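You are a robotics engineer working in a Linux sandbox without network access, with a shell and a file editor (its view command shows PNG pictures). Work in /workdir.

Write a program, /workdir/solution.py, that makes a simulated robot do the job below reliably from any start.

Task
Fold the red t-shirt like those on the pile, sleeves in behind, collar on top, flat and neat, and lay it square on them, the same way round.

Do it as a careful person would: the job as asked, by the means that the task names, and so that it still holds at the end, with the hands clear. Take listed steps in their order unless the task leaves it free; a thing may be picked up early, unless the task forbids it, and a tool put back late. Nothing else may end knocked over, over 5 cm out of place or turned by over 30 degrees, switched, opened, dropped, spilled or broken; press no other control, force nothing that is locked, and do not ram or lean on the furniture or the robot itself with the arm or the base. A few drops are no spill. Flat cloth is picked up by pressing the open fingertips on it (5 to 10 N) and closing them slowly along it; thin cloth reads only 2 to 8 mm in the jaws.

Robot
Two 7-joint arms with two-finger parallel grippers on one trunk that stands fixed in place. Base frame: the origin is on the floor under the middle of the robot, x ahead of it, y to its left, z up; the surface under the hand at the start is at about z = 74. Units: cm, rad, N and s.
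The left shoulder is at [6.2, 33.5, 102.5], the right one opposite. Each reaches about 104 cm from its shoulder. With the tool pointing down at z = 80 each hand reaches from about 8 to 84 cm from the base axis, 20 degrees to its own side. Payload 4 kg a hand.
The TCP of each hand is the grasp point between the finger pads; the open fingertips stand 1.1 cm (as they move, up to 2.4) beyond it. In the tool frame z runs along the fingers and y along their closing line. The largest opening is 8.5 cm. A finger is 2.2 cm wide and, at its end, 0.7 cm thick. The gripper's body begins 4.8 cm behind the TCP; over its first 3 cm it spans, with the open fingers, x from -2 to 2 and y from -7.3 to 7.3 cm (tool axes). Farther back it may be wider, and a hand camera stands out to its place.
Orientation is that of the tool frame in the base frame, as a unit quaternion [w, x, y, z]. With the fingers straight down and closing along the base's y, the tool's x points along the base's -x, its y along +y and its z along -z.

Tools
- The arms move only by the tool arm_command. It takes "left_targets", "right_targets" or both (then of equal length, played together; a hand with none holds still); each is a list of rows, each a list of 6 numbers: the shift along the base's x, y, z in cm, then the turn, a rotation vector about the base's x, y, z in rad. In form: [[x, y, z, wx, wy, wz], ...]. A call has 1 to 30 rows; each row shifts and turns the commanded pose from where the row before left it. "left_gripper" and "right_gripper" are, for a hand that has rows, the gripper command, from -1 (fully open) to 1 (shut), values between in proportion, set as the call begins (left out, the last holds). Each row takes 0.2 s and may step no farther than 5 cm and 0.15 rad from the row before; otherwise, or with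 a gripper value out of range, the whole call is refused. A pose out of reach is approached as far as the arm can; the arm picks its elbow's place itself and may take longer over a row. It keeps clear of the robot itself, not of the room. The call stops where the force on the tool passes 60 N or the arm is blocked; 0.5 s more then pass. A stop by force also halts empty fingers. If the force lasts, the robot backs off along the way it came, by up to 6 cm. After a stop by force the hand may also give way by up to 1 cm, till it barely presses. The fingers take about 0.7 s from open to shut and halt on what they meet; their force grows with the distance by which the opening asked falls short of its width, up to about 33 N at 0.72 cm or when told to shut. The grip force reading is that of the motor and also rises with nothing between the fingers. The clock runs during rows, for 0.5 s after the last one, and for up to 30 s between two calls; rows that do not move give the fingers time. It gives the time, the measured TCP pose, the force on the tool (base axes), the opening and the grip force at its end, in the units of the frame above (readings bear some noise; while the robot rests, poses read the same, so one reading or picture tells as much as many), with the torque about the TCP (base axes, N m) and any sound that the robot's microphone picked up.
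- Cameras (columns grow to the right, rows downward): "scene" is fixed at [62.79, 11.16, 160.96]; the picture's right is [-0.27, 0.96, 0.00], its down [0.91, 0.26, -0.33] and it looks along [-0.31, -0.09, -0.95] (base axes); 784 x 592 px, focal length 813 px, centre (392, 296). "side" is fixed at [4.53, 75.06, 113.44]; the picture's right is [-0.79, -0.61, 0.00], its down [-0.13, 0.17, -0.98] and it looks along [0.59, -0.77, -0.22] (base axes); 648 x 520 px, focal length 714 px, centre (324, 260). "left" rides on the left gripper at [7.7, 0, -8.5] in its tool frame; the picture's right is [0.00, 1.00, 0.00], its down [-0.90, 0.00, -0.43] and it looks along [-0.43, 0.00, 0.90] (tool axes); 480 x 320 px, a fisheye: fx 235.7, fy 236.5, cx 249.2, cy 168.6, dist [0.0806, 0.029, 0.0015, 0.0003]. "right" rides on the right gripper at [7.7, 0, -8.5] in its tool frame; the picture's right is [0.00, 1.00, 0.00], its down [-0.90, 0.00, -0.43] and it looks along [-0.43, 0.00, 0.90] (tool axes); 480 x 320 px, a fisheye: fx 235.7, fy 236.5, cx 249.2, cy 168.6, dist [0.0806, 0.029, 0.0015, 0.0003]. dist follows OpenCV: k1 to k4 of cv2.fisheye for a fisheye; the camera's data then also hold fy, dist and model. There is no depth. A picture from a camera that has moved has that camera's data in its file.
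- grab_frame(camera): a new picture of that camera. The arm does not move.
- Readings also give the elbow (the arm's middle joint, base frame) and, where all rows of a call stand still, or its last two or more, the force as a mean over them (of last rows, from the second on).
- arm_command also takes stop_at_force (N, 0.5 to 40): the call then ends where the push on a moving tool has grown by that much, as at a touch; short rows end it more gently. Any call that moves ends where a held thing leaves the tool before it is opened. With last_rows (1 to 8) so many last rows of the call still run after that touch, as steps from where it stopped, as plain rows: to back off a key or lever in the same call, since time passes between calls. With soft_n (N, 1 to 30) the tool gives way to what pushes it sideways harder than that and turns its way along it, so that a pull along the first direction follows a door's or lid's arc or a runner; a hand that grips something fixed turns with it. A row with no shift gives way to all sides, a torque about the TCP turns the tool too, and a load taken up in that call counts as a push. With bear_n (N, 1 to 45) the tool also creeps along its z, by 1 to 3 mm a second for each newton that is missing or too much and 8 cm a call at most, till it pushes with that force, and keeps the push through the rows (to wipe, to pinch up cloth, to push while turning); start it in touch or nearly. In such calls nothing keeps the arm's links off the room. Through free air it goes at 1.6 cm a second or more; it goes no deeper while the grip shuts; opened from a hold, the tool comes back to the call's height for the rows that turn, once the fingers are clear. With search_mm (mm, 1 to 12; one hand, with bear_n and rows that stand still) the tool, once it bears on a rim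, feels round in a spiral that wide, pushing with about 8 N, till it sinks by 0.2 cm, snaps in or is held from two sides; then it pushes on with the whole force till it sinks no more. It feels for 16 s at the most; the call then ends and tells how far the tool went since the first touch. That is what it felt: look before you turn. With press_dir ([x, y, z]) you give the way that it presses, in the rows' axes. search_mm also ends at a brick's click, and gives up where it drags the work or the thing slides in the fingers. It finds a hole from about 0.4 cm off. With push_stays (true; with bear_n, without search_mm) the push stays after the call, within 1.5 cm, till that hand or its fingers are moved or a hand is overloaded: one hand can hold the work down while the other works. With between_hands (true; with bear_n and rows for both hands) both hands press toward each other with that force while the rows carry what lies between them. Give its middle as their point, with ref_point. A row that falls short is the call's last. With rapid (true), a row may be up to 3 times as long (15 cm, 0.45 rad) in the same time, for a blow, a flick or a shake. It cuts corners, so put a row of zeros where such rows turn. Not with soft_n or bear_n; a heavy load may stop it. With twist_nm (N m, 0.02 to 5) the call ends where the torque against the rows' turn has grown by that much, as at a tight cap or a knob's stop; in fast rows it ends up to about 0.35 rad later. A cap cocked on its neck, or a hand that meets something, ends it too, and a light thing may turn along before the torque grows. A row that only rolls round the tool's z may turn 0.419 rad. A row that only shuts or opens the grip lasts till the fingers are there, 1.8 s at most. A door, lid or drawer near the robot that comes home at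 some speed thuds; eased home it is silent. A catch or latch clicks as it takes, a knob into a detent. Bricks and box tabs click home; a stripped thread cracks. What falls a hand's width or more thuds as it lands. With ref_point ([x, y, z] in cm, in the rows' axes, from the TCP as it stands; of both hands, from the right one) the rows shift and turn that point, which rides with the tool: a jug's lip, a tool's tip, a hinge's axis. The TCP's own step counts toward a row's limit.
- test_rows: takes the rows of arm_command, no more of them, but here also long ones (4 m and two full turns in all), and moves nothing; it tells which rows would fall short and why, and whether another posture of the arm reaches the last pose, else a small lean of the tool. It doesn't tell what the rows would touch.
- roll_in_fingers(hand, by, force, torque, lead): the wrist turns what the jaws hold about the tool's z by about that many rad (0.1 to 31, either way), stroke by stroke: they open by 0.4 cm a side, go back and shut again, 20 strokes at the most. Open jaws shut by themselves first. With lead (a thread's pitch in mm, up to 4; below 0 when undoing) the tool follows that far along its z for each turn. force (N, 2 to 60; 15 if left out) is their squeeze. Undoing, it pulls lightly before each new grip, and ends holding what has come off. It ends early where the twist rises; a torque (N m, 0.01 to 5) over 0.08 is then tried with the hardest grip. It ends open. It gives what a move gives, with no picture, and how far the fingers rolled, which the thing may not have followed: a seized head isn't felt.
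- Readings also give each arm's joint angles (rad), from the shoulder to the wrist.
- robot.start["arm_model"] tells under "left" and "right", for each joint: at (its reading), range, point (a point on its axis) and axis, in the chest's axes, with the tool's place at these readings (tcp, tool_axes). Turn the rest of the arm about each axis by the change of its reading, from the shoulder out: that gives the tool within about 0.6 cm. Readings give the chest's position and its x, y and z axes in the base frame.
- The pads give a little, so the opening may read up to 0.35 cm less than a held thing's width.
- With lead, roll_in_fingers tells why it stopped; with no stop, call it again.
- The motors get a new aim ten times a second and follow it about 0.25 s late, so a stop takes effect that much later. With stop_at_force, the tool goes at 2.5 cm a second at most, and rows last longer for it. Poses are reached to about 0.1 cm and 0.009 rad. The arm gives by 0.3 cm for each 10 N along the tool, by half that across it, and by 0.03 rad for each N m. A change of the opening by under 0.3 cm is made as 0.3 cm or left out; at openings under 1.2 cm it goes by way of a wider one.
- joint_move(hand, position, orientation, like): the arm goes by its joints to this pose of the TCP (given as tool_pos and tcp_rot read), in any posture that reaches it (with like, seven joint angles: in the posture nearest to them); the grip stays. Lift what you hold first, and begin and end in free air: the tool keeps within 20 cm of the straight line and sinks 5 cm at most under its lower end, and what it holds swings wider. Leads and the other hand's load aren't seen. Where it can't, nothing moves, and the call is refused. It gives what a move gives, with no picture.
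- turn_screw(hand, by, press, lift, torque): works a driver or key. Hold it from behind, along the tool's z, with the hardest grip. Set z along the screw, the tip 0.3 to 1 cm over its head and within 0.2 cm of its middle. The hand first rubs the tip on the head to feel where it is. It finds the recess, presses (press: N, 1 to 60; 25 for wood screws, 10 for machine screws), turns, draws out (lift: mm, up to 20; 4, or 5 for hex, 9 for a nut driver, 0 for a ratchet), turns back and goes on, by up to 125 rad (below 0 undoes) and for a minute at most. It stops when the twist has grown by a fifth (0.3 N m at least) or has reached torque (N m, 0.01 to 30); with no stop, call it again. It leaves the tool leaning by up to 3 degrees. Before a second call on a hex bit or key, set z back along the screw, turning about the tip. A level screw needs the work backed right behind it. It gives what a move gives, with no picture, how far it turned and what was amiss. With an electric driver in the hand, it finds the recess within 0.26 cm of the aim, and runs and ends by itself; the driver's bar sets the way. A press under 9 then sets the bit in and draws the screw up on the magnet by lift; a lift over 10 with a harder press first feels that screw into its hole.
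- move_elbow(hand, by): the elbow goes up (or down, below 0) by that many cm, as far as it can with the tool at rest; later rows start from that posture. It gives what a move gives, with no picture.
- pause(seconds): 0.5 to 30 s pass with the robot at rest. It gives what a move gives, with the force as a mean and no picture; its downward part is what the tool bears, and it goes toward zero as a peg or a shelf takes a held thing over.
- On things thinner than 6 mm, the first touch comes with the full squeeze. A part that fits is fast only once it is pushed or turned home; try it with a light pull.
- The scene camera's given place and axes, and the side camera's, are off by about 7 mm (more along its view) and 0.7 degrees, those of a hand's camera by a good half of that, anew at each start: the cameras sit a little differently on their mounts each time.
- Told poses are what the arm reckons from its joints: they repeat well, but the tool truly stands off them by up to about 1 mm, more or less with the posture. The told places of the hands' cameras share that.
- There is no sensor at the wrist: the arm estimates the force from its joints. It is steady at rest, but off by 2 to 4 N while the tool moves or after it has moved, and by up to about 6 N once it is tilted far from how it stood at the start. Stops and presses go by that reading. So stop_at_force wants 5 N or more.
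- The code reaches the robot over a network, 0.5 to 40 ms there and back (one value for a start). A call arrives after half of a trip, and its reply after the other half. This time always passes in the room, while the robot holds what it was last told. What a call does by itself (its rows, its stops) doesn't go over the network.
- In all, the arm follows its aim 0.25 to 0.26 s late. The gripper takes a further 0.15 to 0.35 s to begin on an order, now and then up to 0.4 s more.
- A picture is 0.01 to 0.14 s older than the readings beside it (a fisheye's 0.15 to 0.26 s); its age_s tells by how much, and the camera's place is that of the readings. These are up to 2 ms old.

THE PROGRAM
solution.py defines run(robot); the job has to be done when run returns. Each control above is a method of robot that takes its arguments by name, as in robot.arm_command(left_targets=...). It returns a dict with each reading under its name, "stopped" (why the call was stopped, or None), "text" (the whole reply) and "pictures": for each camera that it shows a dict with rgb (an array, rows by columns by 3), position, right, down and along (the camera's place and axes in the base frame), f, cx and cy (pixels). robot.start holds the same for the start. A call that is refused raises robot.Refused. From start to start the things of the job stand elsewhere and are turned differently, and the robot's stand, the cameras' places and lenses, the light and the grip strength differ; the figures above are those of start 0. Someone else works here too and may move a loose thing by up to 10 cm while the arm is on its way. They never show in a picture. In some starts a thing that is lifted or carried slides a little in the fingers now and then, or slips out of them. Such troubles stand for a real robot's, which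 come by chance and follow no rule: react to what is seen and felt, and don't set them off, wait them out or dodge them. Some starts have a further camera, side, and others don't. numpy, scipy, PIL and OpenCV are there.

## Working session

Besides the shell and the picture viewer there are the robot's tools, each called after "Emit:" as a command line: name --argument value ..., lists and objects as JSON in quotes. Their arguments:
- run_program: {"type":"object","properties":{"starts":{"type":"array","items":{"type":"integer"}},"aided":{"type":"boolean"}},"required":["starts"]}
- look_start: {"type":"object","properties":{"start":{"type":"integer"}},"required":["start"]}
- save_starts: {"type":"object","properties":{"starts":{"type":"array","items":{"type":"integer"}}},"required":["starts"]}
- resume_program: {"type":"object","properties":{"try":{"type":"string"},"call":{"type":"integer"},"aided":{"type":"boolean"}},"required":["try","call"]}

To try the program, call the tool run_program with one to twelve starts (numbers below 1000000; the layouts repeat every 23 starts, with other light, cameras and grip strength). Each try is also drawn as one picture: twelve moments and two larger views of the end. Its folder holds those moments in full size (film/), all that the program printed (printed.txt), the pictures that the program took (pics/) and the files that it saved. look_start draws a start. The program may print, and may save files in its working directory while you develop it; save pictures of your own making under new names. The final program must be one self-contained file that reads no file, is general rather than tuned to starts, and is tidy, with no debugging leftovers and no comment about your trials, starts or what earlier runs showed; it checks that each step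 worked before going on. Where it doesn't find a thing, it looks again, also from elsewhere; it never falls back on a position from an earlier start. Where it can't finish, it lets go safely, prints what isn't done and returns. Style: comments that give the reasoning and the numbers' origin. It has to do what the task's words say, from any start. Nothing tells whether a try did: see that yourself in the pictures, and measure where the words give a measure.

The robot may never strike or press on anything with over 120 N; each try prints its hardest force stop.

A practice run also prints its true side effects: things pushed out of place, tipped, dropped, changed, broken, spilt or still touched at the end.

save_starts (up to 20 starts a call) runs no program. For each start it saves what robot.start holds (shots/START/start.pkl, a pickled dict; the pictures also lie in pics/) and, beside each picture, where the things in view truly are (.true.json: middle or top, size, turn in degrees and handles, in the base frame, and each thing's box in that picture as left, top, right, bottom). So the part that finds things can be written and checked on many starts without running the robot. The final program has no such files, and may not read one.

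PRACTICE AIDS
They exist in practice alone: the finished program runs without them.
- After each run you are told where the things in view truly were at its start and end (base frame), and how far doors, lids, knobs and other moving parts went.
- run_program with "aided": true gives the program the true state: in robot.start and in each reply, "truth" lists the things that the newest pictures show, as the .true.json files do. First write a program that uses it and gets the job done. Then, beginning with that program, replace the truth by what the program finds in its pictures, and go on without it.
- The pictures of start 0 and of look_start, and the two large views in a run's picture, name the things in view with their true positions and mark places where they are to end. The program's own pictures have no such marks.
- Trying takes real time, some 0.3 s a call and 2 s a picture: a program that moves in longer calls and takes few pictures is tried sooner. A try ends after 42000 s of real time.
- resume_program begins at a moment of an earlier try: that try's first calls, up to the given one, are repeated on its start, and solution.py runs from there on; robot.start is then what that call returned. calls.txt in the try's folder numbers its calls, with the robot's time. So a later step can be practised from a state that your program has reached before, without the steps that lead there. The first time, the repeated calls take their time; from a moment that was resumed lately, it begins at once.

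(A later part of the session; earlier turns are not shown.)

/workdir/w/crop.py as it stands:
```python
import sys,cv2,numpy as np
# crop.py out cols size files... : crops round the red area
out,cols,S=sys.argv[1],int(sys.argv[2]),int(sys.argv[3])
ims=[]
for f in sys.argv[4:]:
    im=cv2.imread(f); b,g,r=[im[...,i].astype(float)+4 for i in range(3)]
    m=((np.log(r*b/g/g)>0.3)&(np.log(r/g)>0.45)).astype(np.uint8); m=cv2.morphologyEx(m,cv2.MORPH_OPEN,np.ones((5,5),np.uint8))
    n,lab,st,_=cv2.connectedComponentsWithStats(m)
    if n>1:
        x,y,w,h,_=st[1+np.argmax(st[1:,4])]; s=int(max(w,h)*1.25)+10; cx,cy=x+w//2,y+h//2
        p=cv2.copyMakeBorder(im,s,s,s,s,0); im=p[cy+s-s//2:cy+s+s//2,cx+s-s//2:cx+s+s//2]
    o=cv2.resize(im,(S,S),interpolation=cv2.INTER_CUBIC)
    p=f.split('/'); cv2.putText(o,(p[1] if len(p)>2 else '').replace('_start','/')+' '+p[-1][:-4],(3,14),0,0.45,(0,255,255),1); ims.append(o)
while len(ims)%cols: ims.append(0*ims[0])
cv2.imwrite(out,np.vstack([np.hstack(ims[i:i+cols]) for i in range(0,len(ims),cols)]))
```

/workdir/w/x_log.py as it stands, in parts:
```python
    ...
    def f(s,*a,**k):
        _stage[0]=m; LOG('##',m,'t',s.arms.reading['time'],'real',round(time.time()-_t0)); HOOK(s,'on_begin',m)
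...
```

View /workdir/w/s.png

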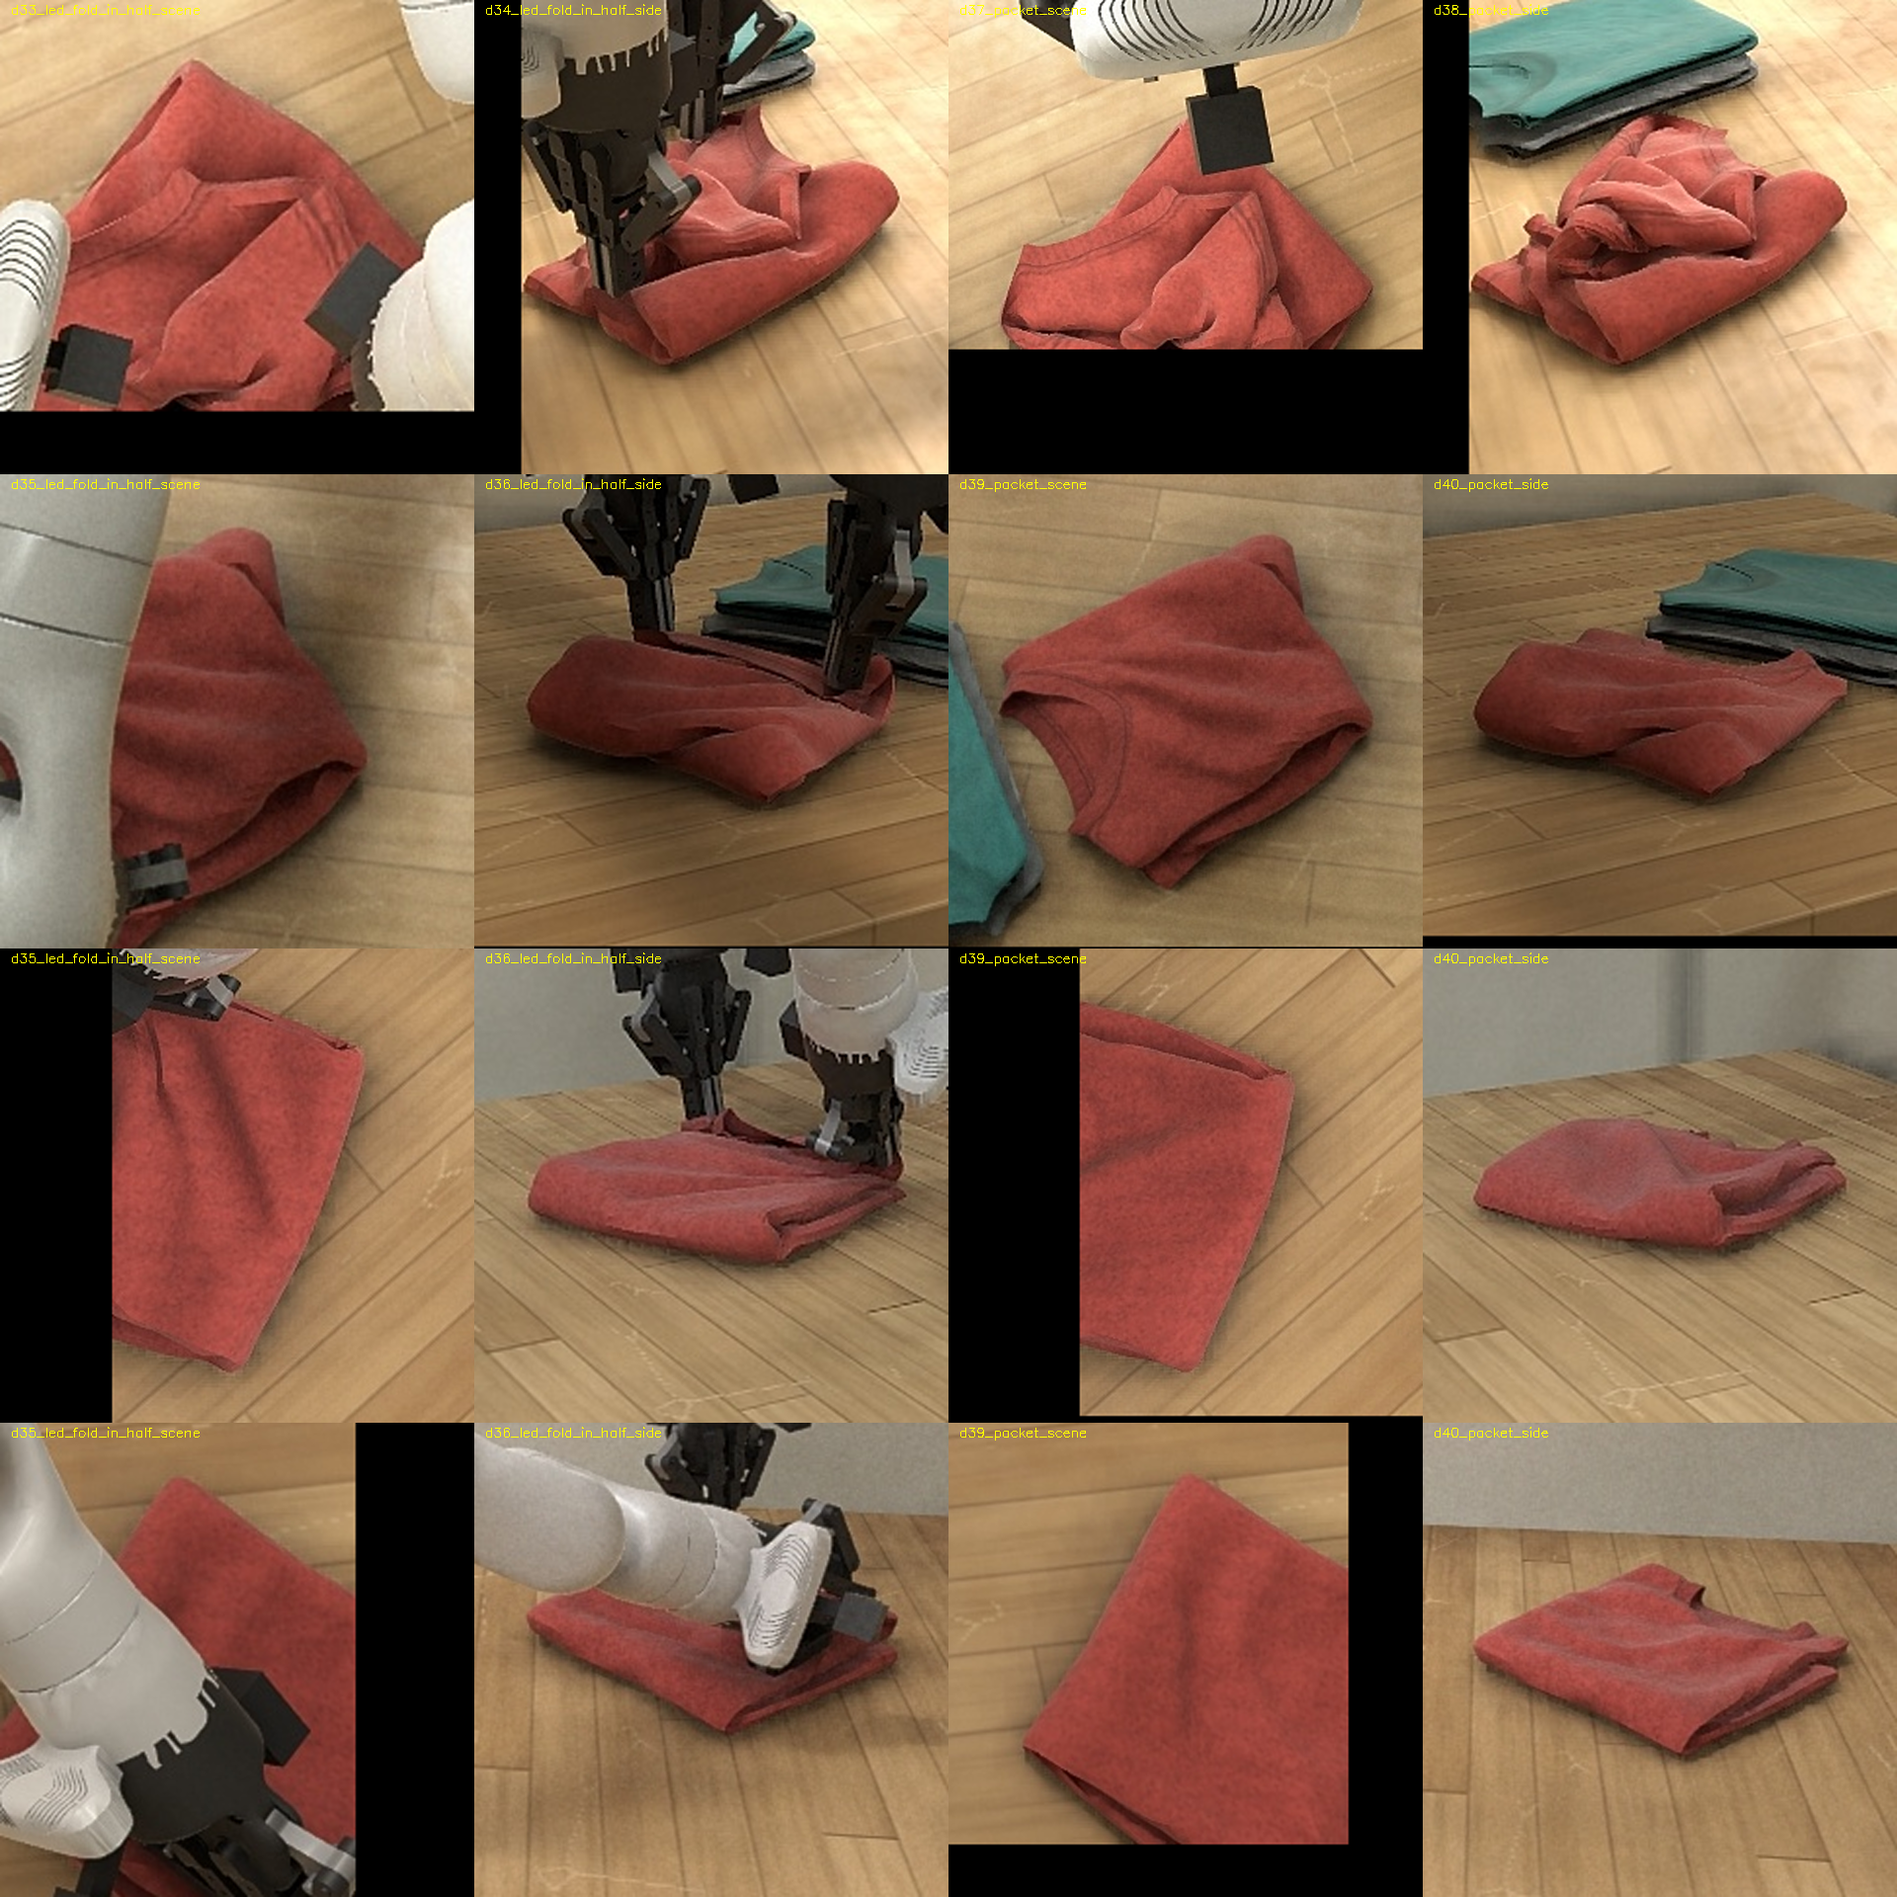

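```bash
cd /workdir/runs; cat > ../w/q3.py <<'E'
import re,sys,numpy as np
for d in sys.argv[1:]:
    L=open(d+'/log.txt').read().split('\n'); i=[k for k,l in enumerate(L) if l.startswith('## fold_in_half')]
    if not i: continue
    i=i[0]; p=[l for l in L[:i] if l.startswith('   = place')][-1]; pl=np.array(eval(re.search(r'\[.*?\]',p)[0]))
    R=np.array([[np.cos(pl[2]),np.sin(pl[2])],[-np.sin(pl[2]),np.cos(pl[2])]]); f=lambda q:np.c_[(np.atleast_2d(q)[:,:2]-pl[:2])@R.T].round(1).tolist()
    print(d)
    for n,l in [('before',p)]+[(l.split()[0]+l.split()[1][:3],l) for l in L[i:] if l.startswith(('   led','   = packet'))][:2]:
        m=re.search(r'TRUTH c(\[\[.*?\]\]) n(\[.*?\])',l)
        if m: print('  ',n,'hem',f(eval(m[1])[:2]),'tips',f(eval(m[1])[2:]),'neck',f(eval(m[2])))
    g=[l for l in L[i:] if l.startswith('pinch')][0]; print('   pinch',f([eval(x) for x in re.findall(r'\[.*?\]',g)]))
E
python3 ../w/q3.py 019_start{48,68,49,58,65,59} 017_start{23,24,39,45}
```

```text
019_start48
   before hem [[20.9, 4.8], [20.9, -4.6]] tips [[-10.4, 5.6], [-9.0, 1.1]] neck [[-20.7, -0.7]]
   ledTRU hem [[20.9, 4.8], [20.9, -4.6]] tips [[-10.4, 5.6], [-9.0, 1.1]] neck [[-20.7, -0.7]]
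   =pac hem [[21.0, 6.0], [21.8, -3.2]] tips [[16.9, 6.9], [17.4, 3.2]] neck [[25.8, 3.0]]
   pinch [[-19.0, 8.0], [-19.9, -7.5]]
019_start68
   before hem [[20.4, 5.3], [20.4, -4.7]] tips [[-11.5, 5.6], [-12.0, -4.0]] neck [[-20.7, -0.4]]
   ledTRU hem [[20.4, 5.3], [20.4, -4.7]] tips [[-11.5, 5.6], [-12.0, -4.0]] neck [[-20.7, -0.4]]
   =pac hem [[20.9, 4.8], [21.9, -3.1]] tips [[18.2, 6.5], [16.3, -1.8]] neck [[26.7, 1.4]]
   pinch [[-19.5, 7.5], [-20.1, -7.3]]
019_start49
   before hem [[21.3, 2.8], [20.5, -0.7]] tips [[-12.0, 7.2], [-11.6, -4.0]] neck [[-20.6, 0.1]]
   ledTRU hem [[21.3, 2.8], [20.5, -0.7]] tips [[-12.0, 7.2], [-11.6, -4.0]] neck [[-20.6, 0.1]]
   =pac hem [[20.3, 3.4], [20.6, -0.0]] tips [[17.4, 6.9], [17.1, -5.9]] neck [[25.6, 0.6]]
   pinch [[-19.7, 6.9], [-20.1, -6.8]]
019_start58
   before hem [[20.7, 2.0], [20.4, -2.0]] tips [[-12.2, 4.8], [-9.5, -2.2]] neck [[-21.1, 0.2]]
   ledTRU hem [[20.7, 2.0], [20.4, -2.0]] tips [[-12.2, 4.8], [-9.5, -2.2]] neck [[-21.1, 0.2]]
   =pac hem [[21.2, 2.4], [21.2, -2.5]] tips [[13.8, 2.6], [13.8, -2.2]] neck [[24.5, -0.2]]
   pinch [[-20.1, 7.3], [-20.4, -7.0]]
019_start65
   before hem [[21.1, 2.0], [20.0, -2.5]] tips [[-9.0, 3.7], [-10.0, -4.1]] neck [[-19.7, -0.6]]
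   ledTRU hem [[21.1, 2.0], [20.0, -2.5]] tips [[-9.0, 3.7], [-10.0, -4.1]] neck [[-19.7, -0.6]]
   =pac hem [[22.5, 3.3], [22.4, -1.2]] tips [[14.6, 1.9], [18.1, -6.2]] neck [[25.5, -0.1]]
   pinch [[-18.3, 7.4], [-19.5, -6.9]]
019_start59
   before hem [[20.2, 2.3], [22.1, -2.1]] tips [[-11.8, 8.2], [-10.7, 0.6]] neck [[-20.8, 1.0]]
   ledTRU hem [[20.2, 2.3], [22.1, -2.1]] tips [[-11.8, 8.2], [-10.7, 0.6]] neck [[-20.8, 1.0]]
   =pac hem [[19.9, 2.1], [21.4, -2.0]] tips [[13.2, 6.7], [16.2, 0.2]] neck [[25.2, 0.9]]
   pinch [[-20.4, 7.6], [-21.0, -4.6]]
017_start23
   before hem [[18.4, 5.1], [20.3, -2.2]] tips [[-10.0, -0.8], [-12.8, -3.1]] neck [[-20.2, 0.4]]
   =pac hem [[20.9, 8.3], [21.1, -3.3]] tips [[14.4, 1.6], [9.5, 0.8]] neck [[25.4, -0.3]]
   ledTRU hem [[20.9, 8.3], [21.1, -3.3]] tips [[14.4, 1.6], [9.5, 0.8]] neck [[25.4, -0.3]]
   pinch [[-18.4, 7.1], [-20.0, -6.9]]
017_start24
   before hem [[21.6, 10.6], [18.3, -3.6]] tips [[-10.8, 0.4], [-8.9, -4.2]] neck [[-19.4, 2.0]]
   =pac hem [[21.2, 9.9], [19.4, -3.3]] tips [[17.9, 1.1], [14.2, -3.0]] neck [[26.0, 1.3]]
   ledTRU hem [[21.2, 9.9], [19.4, -3.3]] tips [[17.9, 1.1], [14.2, -3.0]] neck [[26.0, 1.3]]
   pinch [[-18.7, 7.9], [-19.7, -7.0]]
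017_start39
   before hem [[20.9, 3.0], [20.9, -4.8]] tips [[-12.1, 4.7], [-8.0, -2.7]] neck [[-21.0, 0.2]]
   =pac hem [[20.3, 3.7], [20.8, -4.2]] tips [[18.4, 5.2], [15.1, -3.0]] neck [[27.1, 0.5]]
   ledTRU hem [[20.3, 3.7], [20.8, -4.2]] tips [[18.4, 5.2], [15.1, -3.0]] neck [[27.1, 0.5]]
   pinch [[-20.3, 6.5], [-20.0, -7.5]]
017_start45
   before hem [[21.0, 11.3], [20.7, -2.3]] tips [[-6.8, -2.2], [-11.2, -2.7]] neck [[-19.6, 2.1]]
   =pac hem [[22.3, 12.6], [21.7, -3.7]] tips [[12.8, -0.4], [11.2, 1.7]] neck [[25.2, 2.0]]
   ledTRU hem [[22.3, 12.6], [21.7, -3.7]] tips [[12.8, -0.4], [11.2, 1.7]] neck [[25.2, 2.0]]
   pinch [[-19.6, 7.7], [-19.0, -6.5]]
```

```bash
cd /workdir/runs; python3 - <<'E'
import cv2,numpy as np,glob
ims=[]
for n,names in ((48,('d33_take_side_side','d36_led_fold_in_half_side','d40_packet_side')),):
    for f in names:
        f=glob.glob(f'019_start{n}/*{f[3:]}.jpg')[-1]; print(f); im=cv2.imread(f); ims.append(im)
b,g,r=[ims[0][...,i].astype(float)+4 for i in range(3)]
m=(np.log(r*b/g/g)>0.3)&(np.log(r/g)>0.45); ys,xs=np.nonzero(cv2.erode(np.uint8(m),np.ones((5,5))))
y0,y1,x0,x1=max(ys.min()-70,0),ys.max()+15,max(xs.min()-20,0),xs.max()+50
k=1300/(x1-x0)
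cv2.imwrite('../w/s.png',np.vstack([cv2.resize(i[y0:y1,x0:x1],None,fx=k,fy=k,interpolation=cv2.INTER_CUBIC) for i in ims]))
E
```

```text
019_start48/d28_led_take_side_side.jpg
019_start48/d36_led_fold_in_half_side.jpg
019_start48/d40_packet_side.jpg
```

View /workdir/w/s.png

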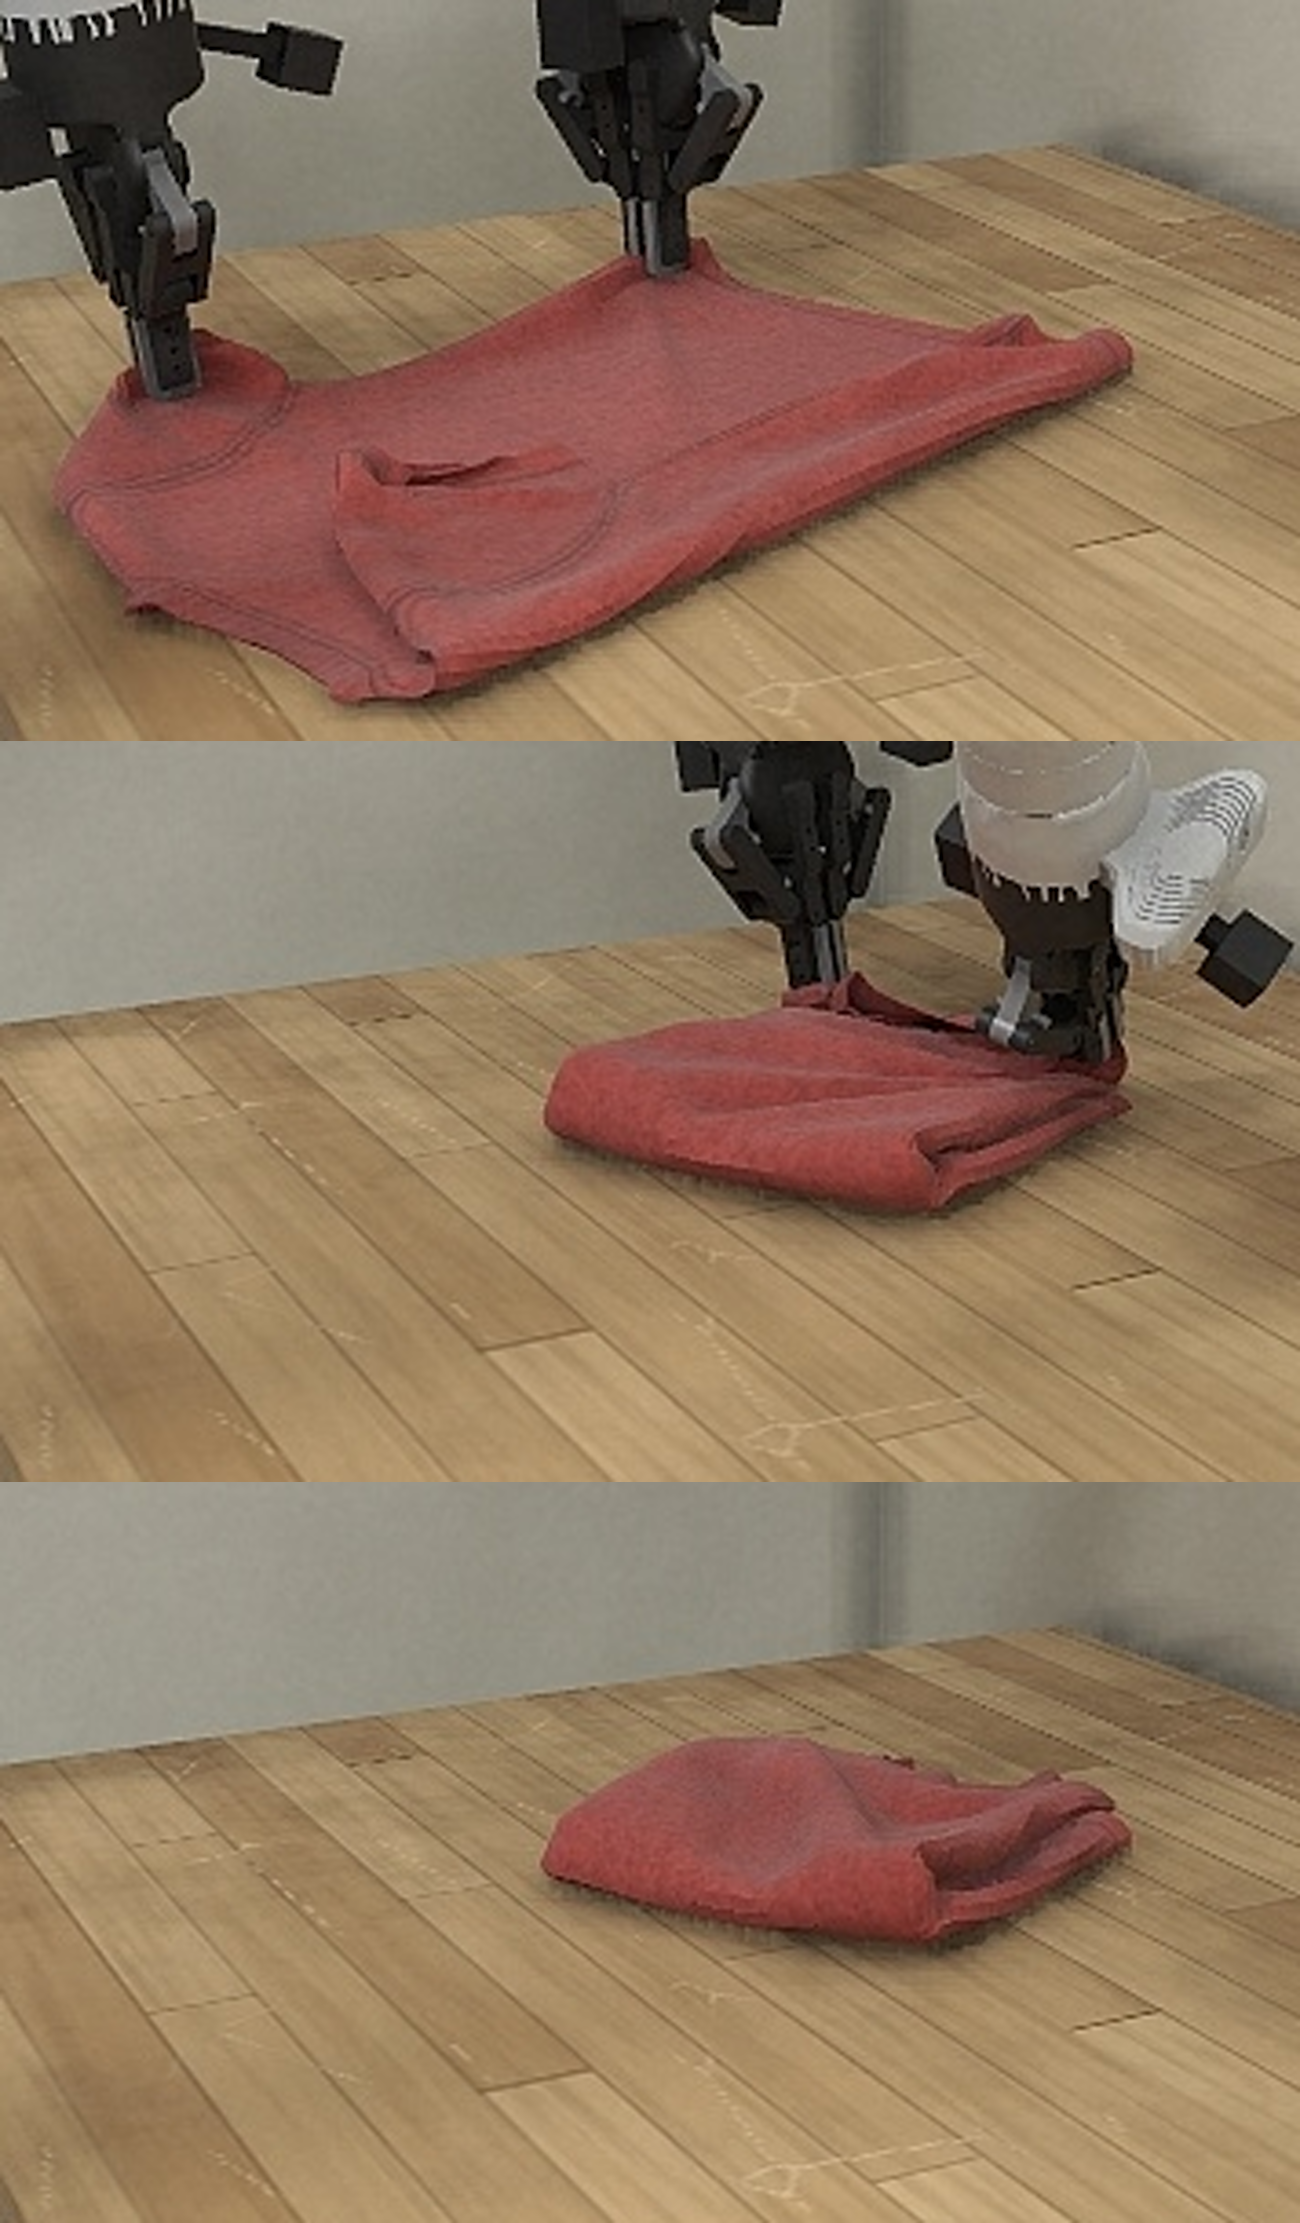

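```bash
cd /workdir/runs; for n in 47 48 49 58 59 65 68; do echo $n $(grep '^table' 019_start$n/log.txt) $(grep '^place' 019_start$n/log.txt | tail -1); done; grep -A3 '^## lay_on_pile' 019_start68/log.txt | cut -c1-200; echo; grep -B8 'MISHAP out of' 019_start62/log.txt | head -6 | cut -c1-260;  echo; awk '/^## lay_on_pile/{f=1} /^## check_res/{f=0} f' 019_start59/log.txt | grep -v TRUTH | cut -c1-250 | sed 's/real=[0-9]*//'; python3 ../w/crop.py /workdir/w/s.png 4 480 019_start59/d*_led_lay_on_pile_s*.jpg 019_start59/d*_result_s*.jpg 019_start49/d4[45]_led_lay_on_pile_s*.jpg 019_start49/d*_result_s*.jpg
```

```text
47 table [72.54, 54.08, 0.0] 71.5 194.0 place [64.0, 36.0, -1.0] cost 0.93 4.09 19.31
48 table [67.27, -35.62, 0.0] 72.0 178.5 place [62.0, -4.0, 0.5] cost 0.1 0.0 0.64
49 table [62.69, -3.7, 0.0] 71.5 135.5 place [58.0, 8.0, 0.5] cost 0.02 0.0 0.59
58 table [62.69, -46.05, 0.0] 72.0 177.5 place [58.0, 2.0, -0.5] cost 0.01 0.0 0.0
59 table [52.24, -64.12, 0.79] 182.5 72.0 place [76.0, -36.0, 1.1] cost 6.43 12.13 179.64
65 table [72.87, 66.71, 0.0] 72.0 198.0 place [64.0, 44.0, -1.0] cost 1.03 10.06 44.75
68 table [77.6, -9.85, 0.0] 72.0 134.5 place [70.0, 6.0, 0.7] cost 2.48 1.96 8.69
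## lay_on_pile t 308.8 real 7803
pinch left [72.16, 37.99] 5.57 right [85.23, 26.65] 2.43
MISHAP the cloth is out of reach
## put_down t 308.8 real 7803

pinch left [57.45, -23.99] 3.98
  t=65.7 dt=3.6 rows=15 real=12  L [57.26,-23.9,86.31] F[1.2,0.3,1.2] w=3.2 g=0.1 J[0.9,1.1,0.3,0.7,-0.2,1.1,-0.0] E[28,4,123]
  t=67.0 dt=1.3 rows=4 real=60  L [57.51,-24.11,76.84] F[-2.1,0.7,5.3] w=3.2 g=0.7 J[0.9,1.2,0.2,0.6,-0.2,1.1,-0.0] E[31,2,116]
  t=69.0 dt=2.0 rows=1 real=175  L [57.46,-24.23,76.94] F[-0.7,0.1,6.7] w=0.48 g=21.9 J[0.9,1.2,0.2,0.6,-0.2,1.1,-0.0] E[31,2,116]
   got (0.48, 21.9, 0.22)
  t=72.4 dt=3.4 rows=23 real=354  L [47.18,-38.1,121.98] F[-0.5,0.5,-1.9] w=0.45 g=34.0 J[1.2,0.7,0.3,0.8,-0.3,0.8,-0.5] E[17,9,135]

## lay_on_pile t 324.0 real 7312
pinch left [64.4, -11.5] 5.89 right [77.49, -16.99] 2.74
  t=329.9 dt=5.9 rows=13   L [63.68,-11.27,86.37] F[1.3,1.5,-2.1] w=3.97 g=0.0 J[0.8,1.0,0.3,0.9,-0.2,1.0,-1.7] E[30,8,126] R [77.41,-17.54,86.58] F[-2.3,-0.4,-1.0] w=4.03 g=0.2 J[-0.0,1.1,-0.1,0.7,-0.5,1.2,1.1] E[44,-34,121]
  t=332.2 dt=2.3 rows=4   L [63.82,-11.31,76.86] F[0.9,1.3,4.7] w=4.0 g=0.4 J[0.8,1.1,0.3,1.0,-0.3,0.8,-1.7] E[32,6,122] R [77.66,-17.5,76.99] F[-2.2,-0.1,3.7] w=4.03 g=0.3 J[-0.0,1.3,-0.1,0.5,-0.5,1.3,1.1] E[47,-34,113]
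  t=334.0 dt=1.8 rows=5   L [64.78,-11.95,77.26] F[4.3,-1.3,9.7] w=0.77 g=37.9 J[0.8,1.1,0.3,1.0,-0.3,0.8,-1.7] E[33,6,121] R [76.83,-16.93,77.05] F[-4.8,1.9,8.5] w=0.67 g=22.5 J[-0.0,1.3,-0.1,0.6,-0.5,1.2,1.1] E[46,-34,114]
   got (0.77, 37.9, 0.28) (0.67, 22.5, 0.5)
  t=336.4 dt=2.4 rows=7   L [62.06,-16.7,93.0] F[7.2,-1.3,-2.6] w=0.7 g=37.4 J[1.0,1.0,0.5,0.7,-0.1,1.2,-1.9] E[26,3,125] R [74.99,-22.47,92.99] F[-5.9,-0.2,-1.0] w=0.61 g=19.4 J[-0.2,1.1,-0.2,0.7,-0.6,1.4,1.2] E[42,-41,123]
  t=341.7 dt=5.3 rows=17   L [45.89,-48.75,92.76] F[-1.5,1.4,0.6] w=0.67 g=37.9 J[1.0,1.1,-0.3,0.7,-0.1,0.5,-0.2] E[28,2,120] R [37.08,-59.87,93.24] F[4.2,-0.7,0.1] w=0.51 g=37.6 J[-0.5,0.2,0.4,2.1,-0.5,0.6,0.3] E[14,-38,144]
  t=345.2 dt=3.5 rows=7   L [51.27,-53.86,81.44] F[-0.9,1.9,3.3] w=0.67 g=38.0 J[1.0,1.4,-0.1,0.6,-0.1,-0.1,-0.1] E[27,-3,108] R [42.72,-64.77,82.05] F[5.0,-1.2,4.3] w=0.51 g=37.6 J[-1.4,0.8,-0.8,2.2,-0.9,-0.4,0.9] E[9,-61,133]
  t=348.5 dt=3.3 rows=1   L [51.08,-53.96,81.53] F[4.1,3.8,0.1] w=2.94 g=0.0 J[1.1,1.4,-0.1,0.6,-0.1,-0.1,-0.1] E[27,-3,108] R [42.76,-64.77,82.14] F[0.0,-1.6,0.9] w=3.01 g=0.2 J[-1.4,0.8,-0.8,2.2,-0.9,-0.3,0.9] E[9,-61,133]
  t=351.3 dt=2.8 rows=5   L [53.12,-52.13,92.0] F[2.5,3.9,1.1] w=2.94 g=0.1 J[1.0,1.2,-0.1,0.7,-0.1,-0.0,-0.1] E[28,0,116] R [41.26,-66.38,92.83] F[0.8,-1.6,0.0] w=3.01 g=0.1 J[-1.0,0.3,-0.1,2.1,-0.8,0.3,0.7] E[13,-44,143]
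```

View /workdir/w/s.png

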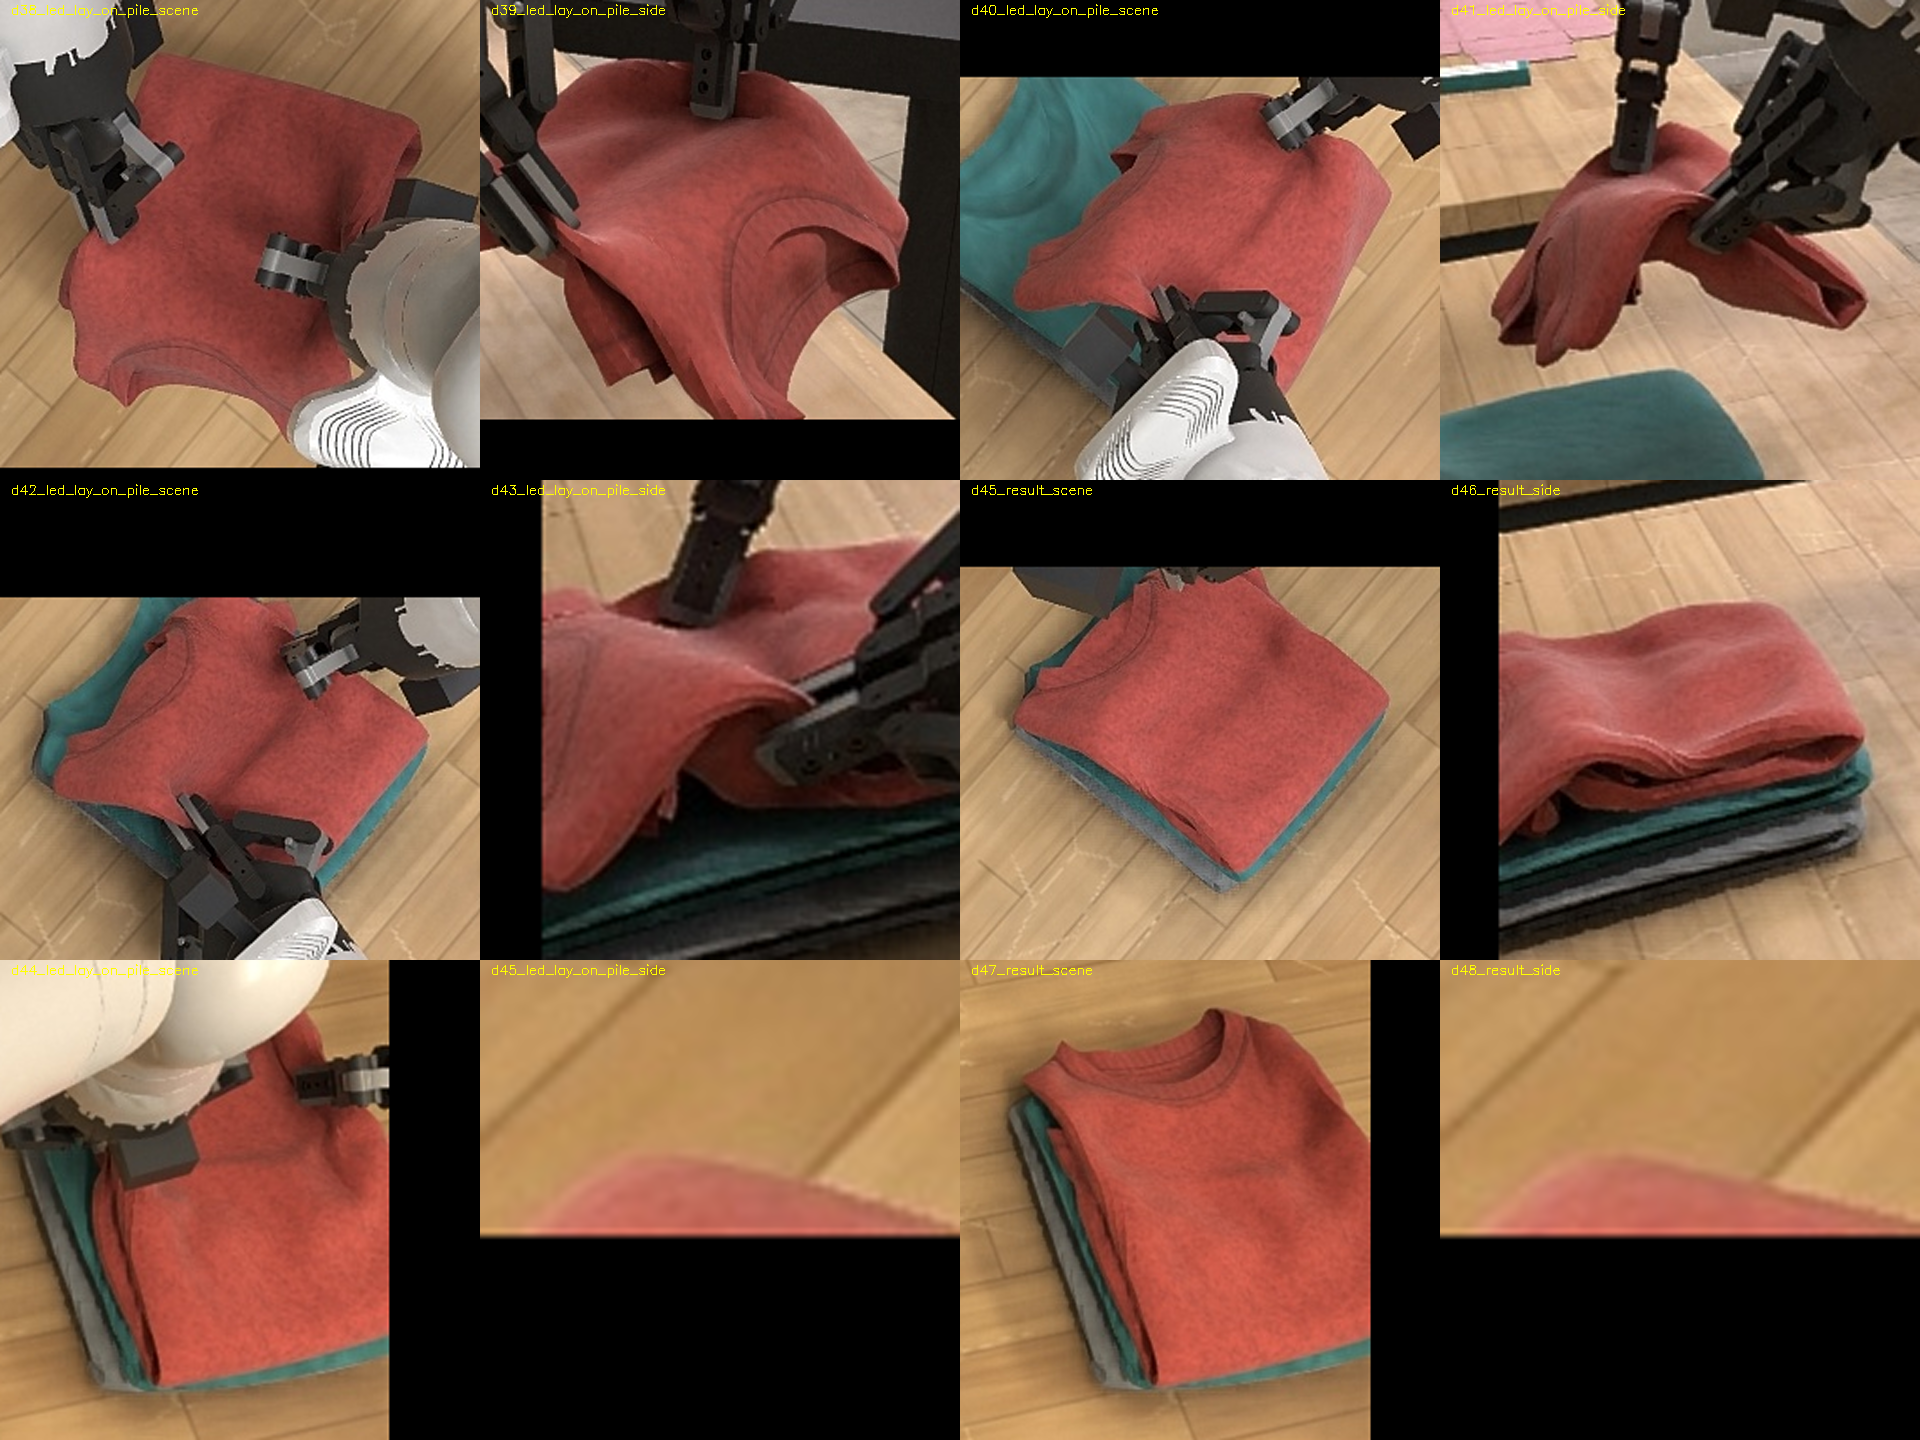

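```bash
cd /workdir/runs; python3 - <<'E'
import re,glob,numpy as np
for f in sorted(glob.glob('01[579]_*/log.txt')):
    L=open(f).read().split('\n'); i=[k for k,l in enumerate(L) if l.startswith('## fold_in_half')]
    if not i: continue
    i=i[0]; ch=[l for l in L[:i] if l.startswith('choice')]
    p=[l for l in L[:i] if l.startswith('   = place')][-1]; pl=eval(re.search(r'\[.*?\]',p)[0])
    rows=[l for l in L[i:i+8] if l.startswith('  t=')][:3]
    try:
        g=[re.findall(r'[LR] (\[.*?\]) F(\[.*?\]) w=(\S+) g=(\S+) J(\[.*?\])',l) for l in rows]
        print(f[:-8],'th %.1f'%pl[2],ch[-1][7:10] if f[:3]=='019' else [c[7:10] for c in ch][:1],*['| z %.2f dF %.1f %.1f w=%s g=%s J6 %.1f'%(eval(g[1][k][0])[2],eval(g[1][k][1])[2]-eval(g[0][k][1])[2],eval(g[2][k][1])[2]-eval(g[0][k][1])[2],g[2][k][2],g[2][k][3],eval(g[2][k][4])[5]) for k in (0,1)],[l.split()[1] for l in L if l.startswith('height')][0])
    except Exception as e: print(f,e)
E
python3 - <<'E'
import cv2,glob,numpy as np,re
ims=[]
for n in ('019_start47','019_start48','019_start49','019_start58','019_start65','019_start68','017_start25','017_start27','017_start39','017_start42'):
    f=glob.glob(f'/workdir/runs/{n}/d*_pinch_fold_in_half.png')[0]; im=cv2.imread(f)
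    m=(im[...,0]==255)&(im[...,2]==0); y,x=np.argwhere(m).mean(0).astype(int)
    c=cv2.resize(im[y-62:y+62,x-62:x+62],(380,380),interpolation=cv2.INTER_CUBIC); cv2.putText(c,n,(3,14),0,.5,(0,255,255),1); ims.append(c)
cv2.imwrite('/workdir/w/s.png',np.vstack([np.hstack(ims[:5]),np.hstack(ims[5:])]))
E
```

```text
015_start12 th -1.2 [] | z 76.74 dF 5.9 4.1 w=0.31 g=8.4 J6 0.8 | z 76.72 dF 1.1 3.8 w=0.31 g=4.0 J6 0.6 74.0
015_start13 th 0.8 [] | z 76.75 dF 0.9 2.6 w=0.24 g=27.5 J6 0.9 | z 77.08 dF 2.9 4.9 w=0.24 g=28.2 J6 1.0 74.02
015_start14 th -0.6 [] | z 76.79 dF 3.0 4.8 w=0.26 g=27.8 J6 0.8 | z 76.75 dF 4.8 5.9 w=0.19 g=27.9 J6 0.9 74.06
015_start19 th -0.5 [] | z 76.74 dF 0.2 2.4 w=0.21 g=35.8 J6 0.8 | z 76.75 dF 1.8 3.2 w=0.24 g=6.6 J6 1.0 74.0
015_start2 th -0.6 [] | z 76.69 dF 5.3 6.2 w=0.28 g=31.2 J6 0.6 | z 76.71 dF 2.5 3.7 w=0.31 g=3.7 J6 0.7 73.99
015_start22 th -0.7 [] | z 76.70 dF 3.1 3.8 w=0.0 g=25.0 J6 0.8 | z 76.71 dF 3.9 5.6 w=0.35 g=7.8 J6 0.8 73.98
015_start3 th -0.6 [] | z 76.66 dF 1.8 1.5 w=0.2 g=33.6 J6 0.6 | z 76.73 dF 5.9 5.9 w=0.24 g=32.5 J6 0.6 73.99
015_start4 th -0.6 [] | z 76.65 dF 0.8 2.2 w=0.44 g=5.3 J6 0.8 | z 76.73 dF 3.7 5.0 w=0.16 g=22.3 J6 0.8 73.99
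015_start5 th -0.6 [] | z 76.61 dF 2.1 5.6 w=0.24 g=38.3 J6 0.4 | z 76.71 dF 6.5 7.9 w=0.03 g=37.1 J6 0.6 73.89
017_start23 th -0.9 ['(-1'] | z 76.62 dF 0.2 1.5 w=0.0 g=33.9 J6 0.9 | z 76.64 dF 8.9 10.0 w=0.29 g=41.8 J6 1.0 73.93
017_start24 th -1.0 ['(-1'] | z 76.65 dF 3.1 4.9 w=0.0 g=18.7 J6 1.1 | z 76.79 dF 3.6 4.9 w=0.28 g=24.0 J6 0.9 73.98
017_start25 th 0.8 ['(1,'] | z 76.71 dF 2.2 5.4 w=0.12 g=1.1 J6 0.6 | z 76.77 dF 8.0 10.4 w=0.29 g=31.1 J6 0.7 74.01
017_start26 th 0.5 ['(1,'] | z 76.69 dF 1.9 2.7 w=0.21 g=11.0 J6 0.0 | z 76.70 dF 7.4 9.0 w=0.15 g=35.4 J6 0.5 73.93
017_start27 th -1.0 ['(-1'] | z 76.72 dF 1.6 3.3 w=0.47 g=4.4 J6 1.1 | z 76.74 dF 5.4 6.4 w=0.28 g=30.6 J6 1.1 74.02
017_start33 th 0.5 ['(1,'] | z 76.61 dF 6.3 7.2 w=0.29 g=5.4 J6 0.4 | z 76.77 dF 5.9 5.1 w=0.29 g=22.6 J6 0.3 73.99
017_start34 th 0.6 ['(1,'] | z 76.68 dF 3.2 1.7 w=0.0 g=24.2 J6 0.2 | z 76.73 dF 9.1 6.8 w=0.15 g=30.7 J6 0.4 73.98
017_start35 th 0.8 ['(1,'] | z 76.70 dF 6.3 6.8 w=0.0 g=34.1 J6 1.0 | z 76.67 dF 6.7 7.8 w=0.19 g=42.8 J6 0.6 74.01
017_start36 th 1.0 ['(1,'] | z 76.76 dF 1.6 1.6 w=0.0 g=23.0 J6 1.0 | z 76.93 dF 1.0 1.5 w=0.0 g=21.1 J6 1.3 74.03
017_start39 th 0.5 ['(1,'] | z 76.83 dF 3.3 6.9 w=0.0 g=19.0 J6 0.4 | z 76.78 dF 0.5 1.4 w=0.36 g=23.1 J6 0.4 74.08
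017_start42 th -1.0 ['(-1'] | z 76.62 dF 3.9 5.3 w=0.12 g=2.0 J6 1.1 | z 76.75 dF 3.7 2.9 w=0.32 g=31.4 J6 0.8 73.97
017_start45 th -1.1 ['(-1'] | z 76.68 dF 0.5 -0.3 w=0.0 g=31.6 J6 1.0 | z 76.67 dF 8.3 7.9 w=0.32 g=11.5 J6 0.9 73.97
019_start47 th -1.1 (-1 | z 76.63 dF 4.6 3.4 w=0.14 g=5.0 J6 1.3 | z 76.83 dF 3.9 4.0 w=0.17 g=31.3 J6 0.7 73.98
019_start48 th 0.4 (1, | z 76.60 dF 12.9 15.4 w=0.19 g=38.3 J6 0.1 | z 76.61 dF 8.9 10.9 w=0.41 g=12.5 J6 0.6 74.03
019_start49 th 0.5 (1, | z 76.65 dF 7.9 7.9 w=0.24 g=37.5 J6 0.2 | z 76.69 dF 6.1 9.2 w=0.28 g=37.9 J6 0.5 73.97
019_start58 th -0.5 (-1 | z 76.56 dF 11.2 13.6 w=0.21 g=36.5 J6 0.6 | z 76.60 dF 13.1 15.6 w=0.16 g=36.8 J6 0.5 74.0
019_start59 th 1.2 (-1 | z 76.76 dF 3.3 3.8 w=0.16 g=37.6 J6 0.7 | z 76.58 dF 6.2 9.8 w=0.26 g=37.6 J6 1.3 73.92
019_start65 th -1.2 (-1 | z 76.70 dF 8.2 10.9 w=0.2 g=20.2 J6 1.2 | z 76.66 dF 4.8 6.5 w=0.33 g=19.7 J6 0.5 73.99
019_start68 th 0.7 (1, | z 76.68 dF 9.6 12.8 w=0.4 g=10.0 J6 0.2 | z 76.58 dF 8.7 10.6 w=0.36 g=10.7 J6 0.8 74.03
```

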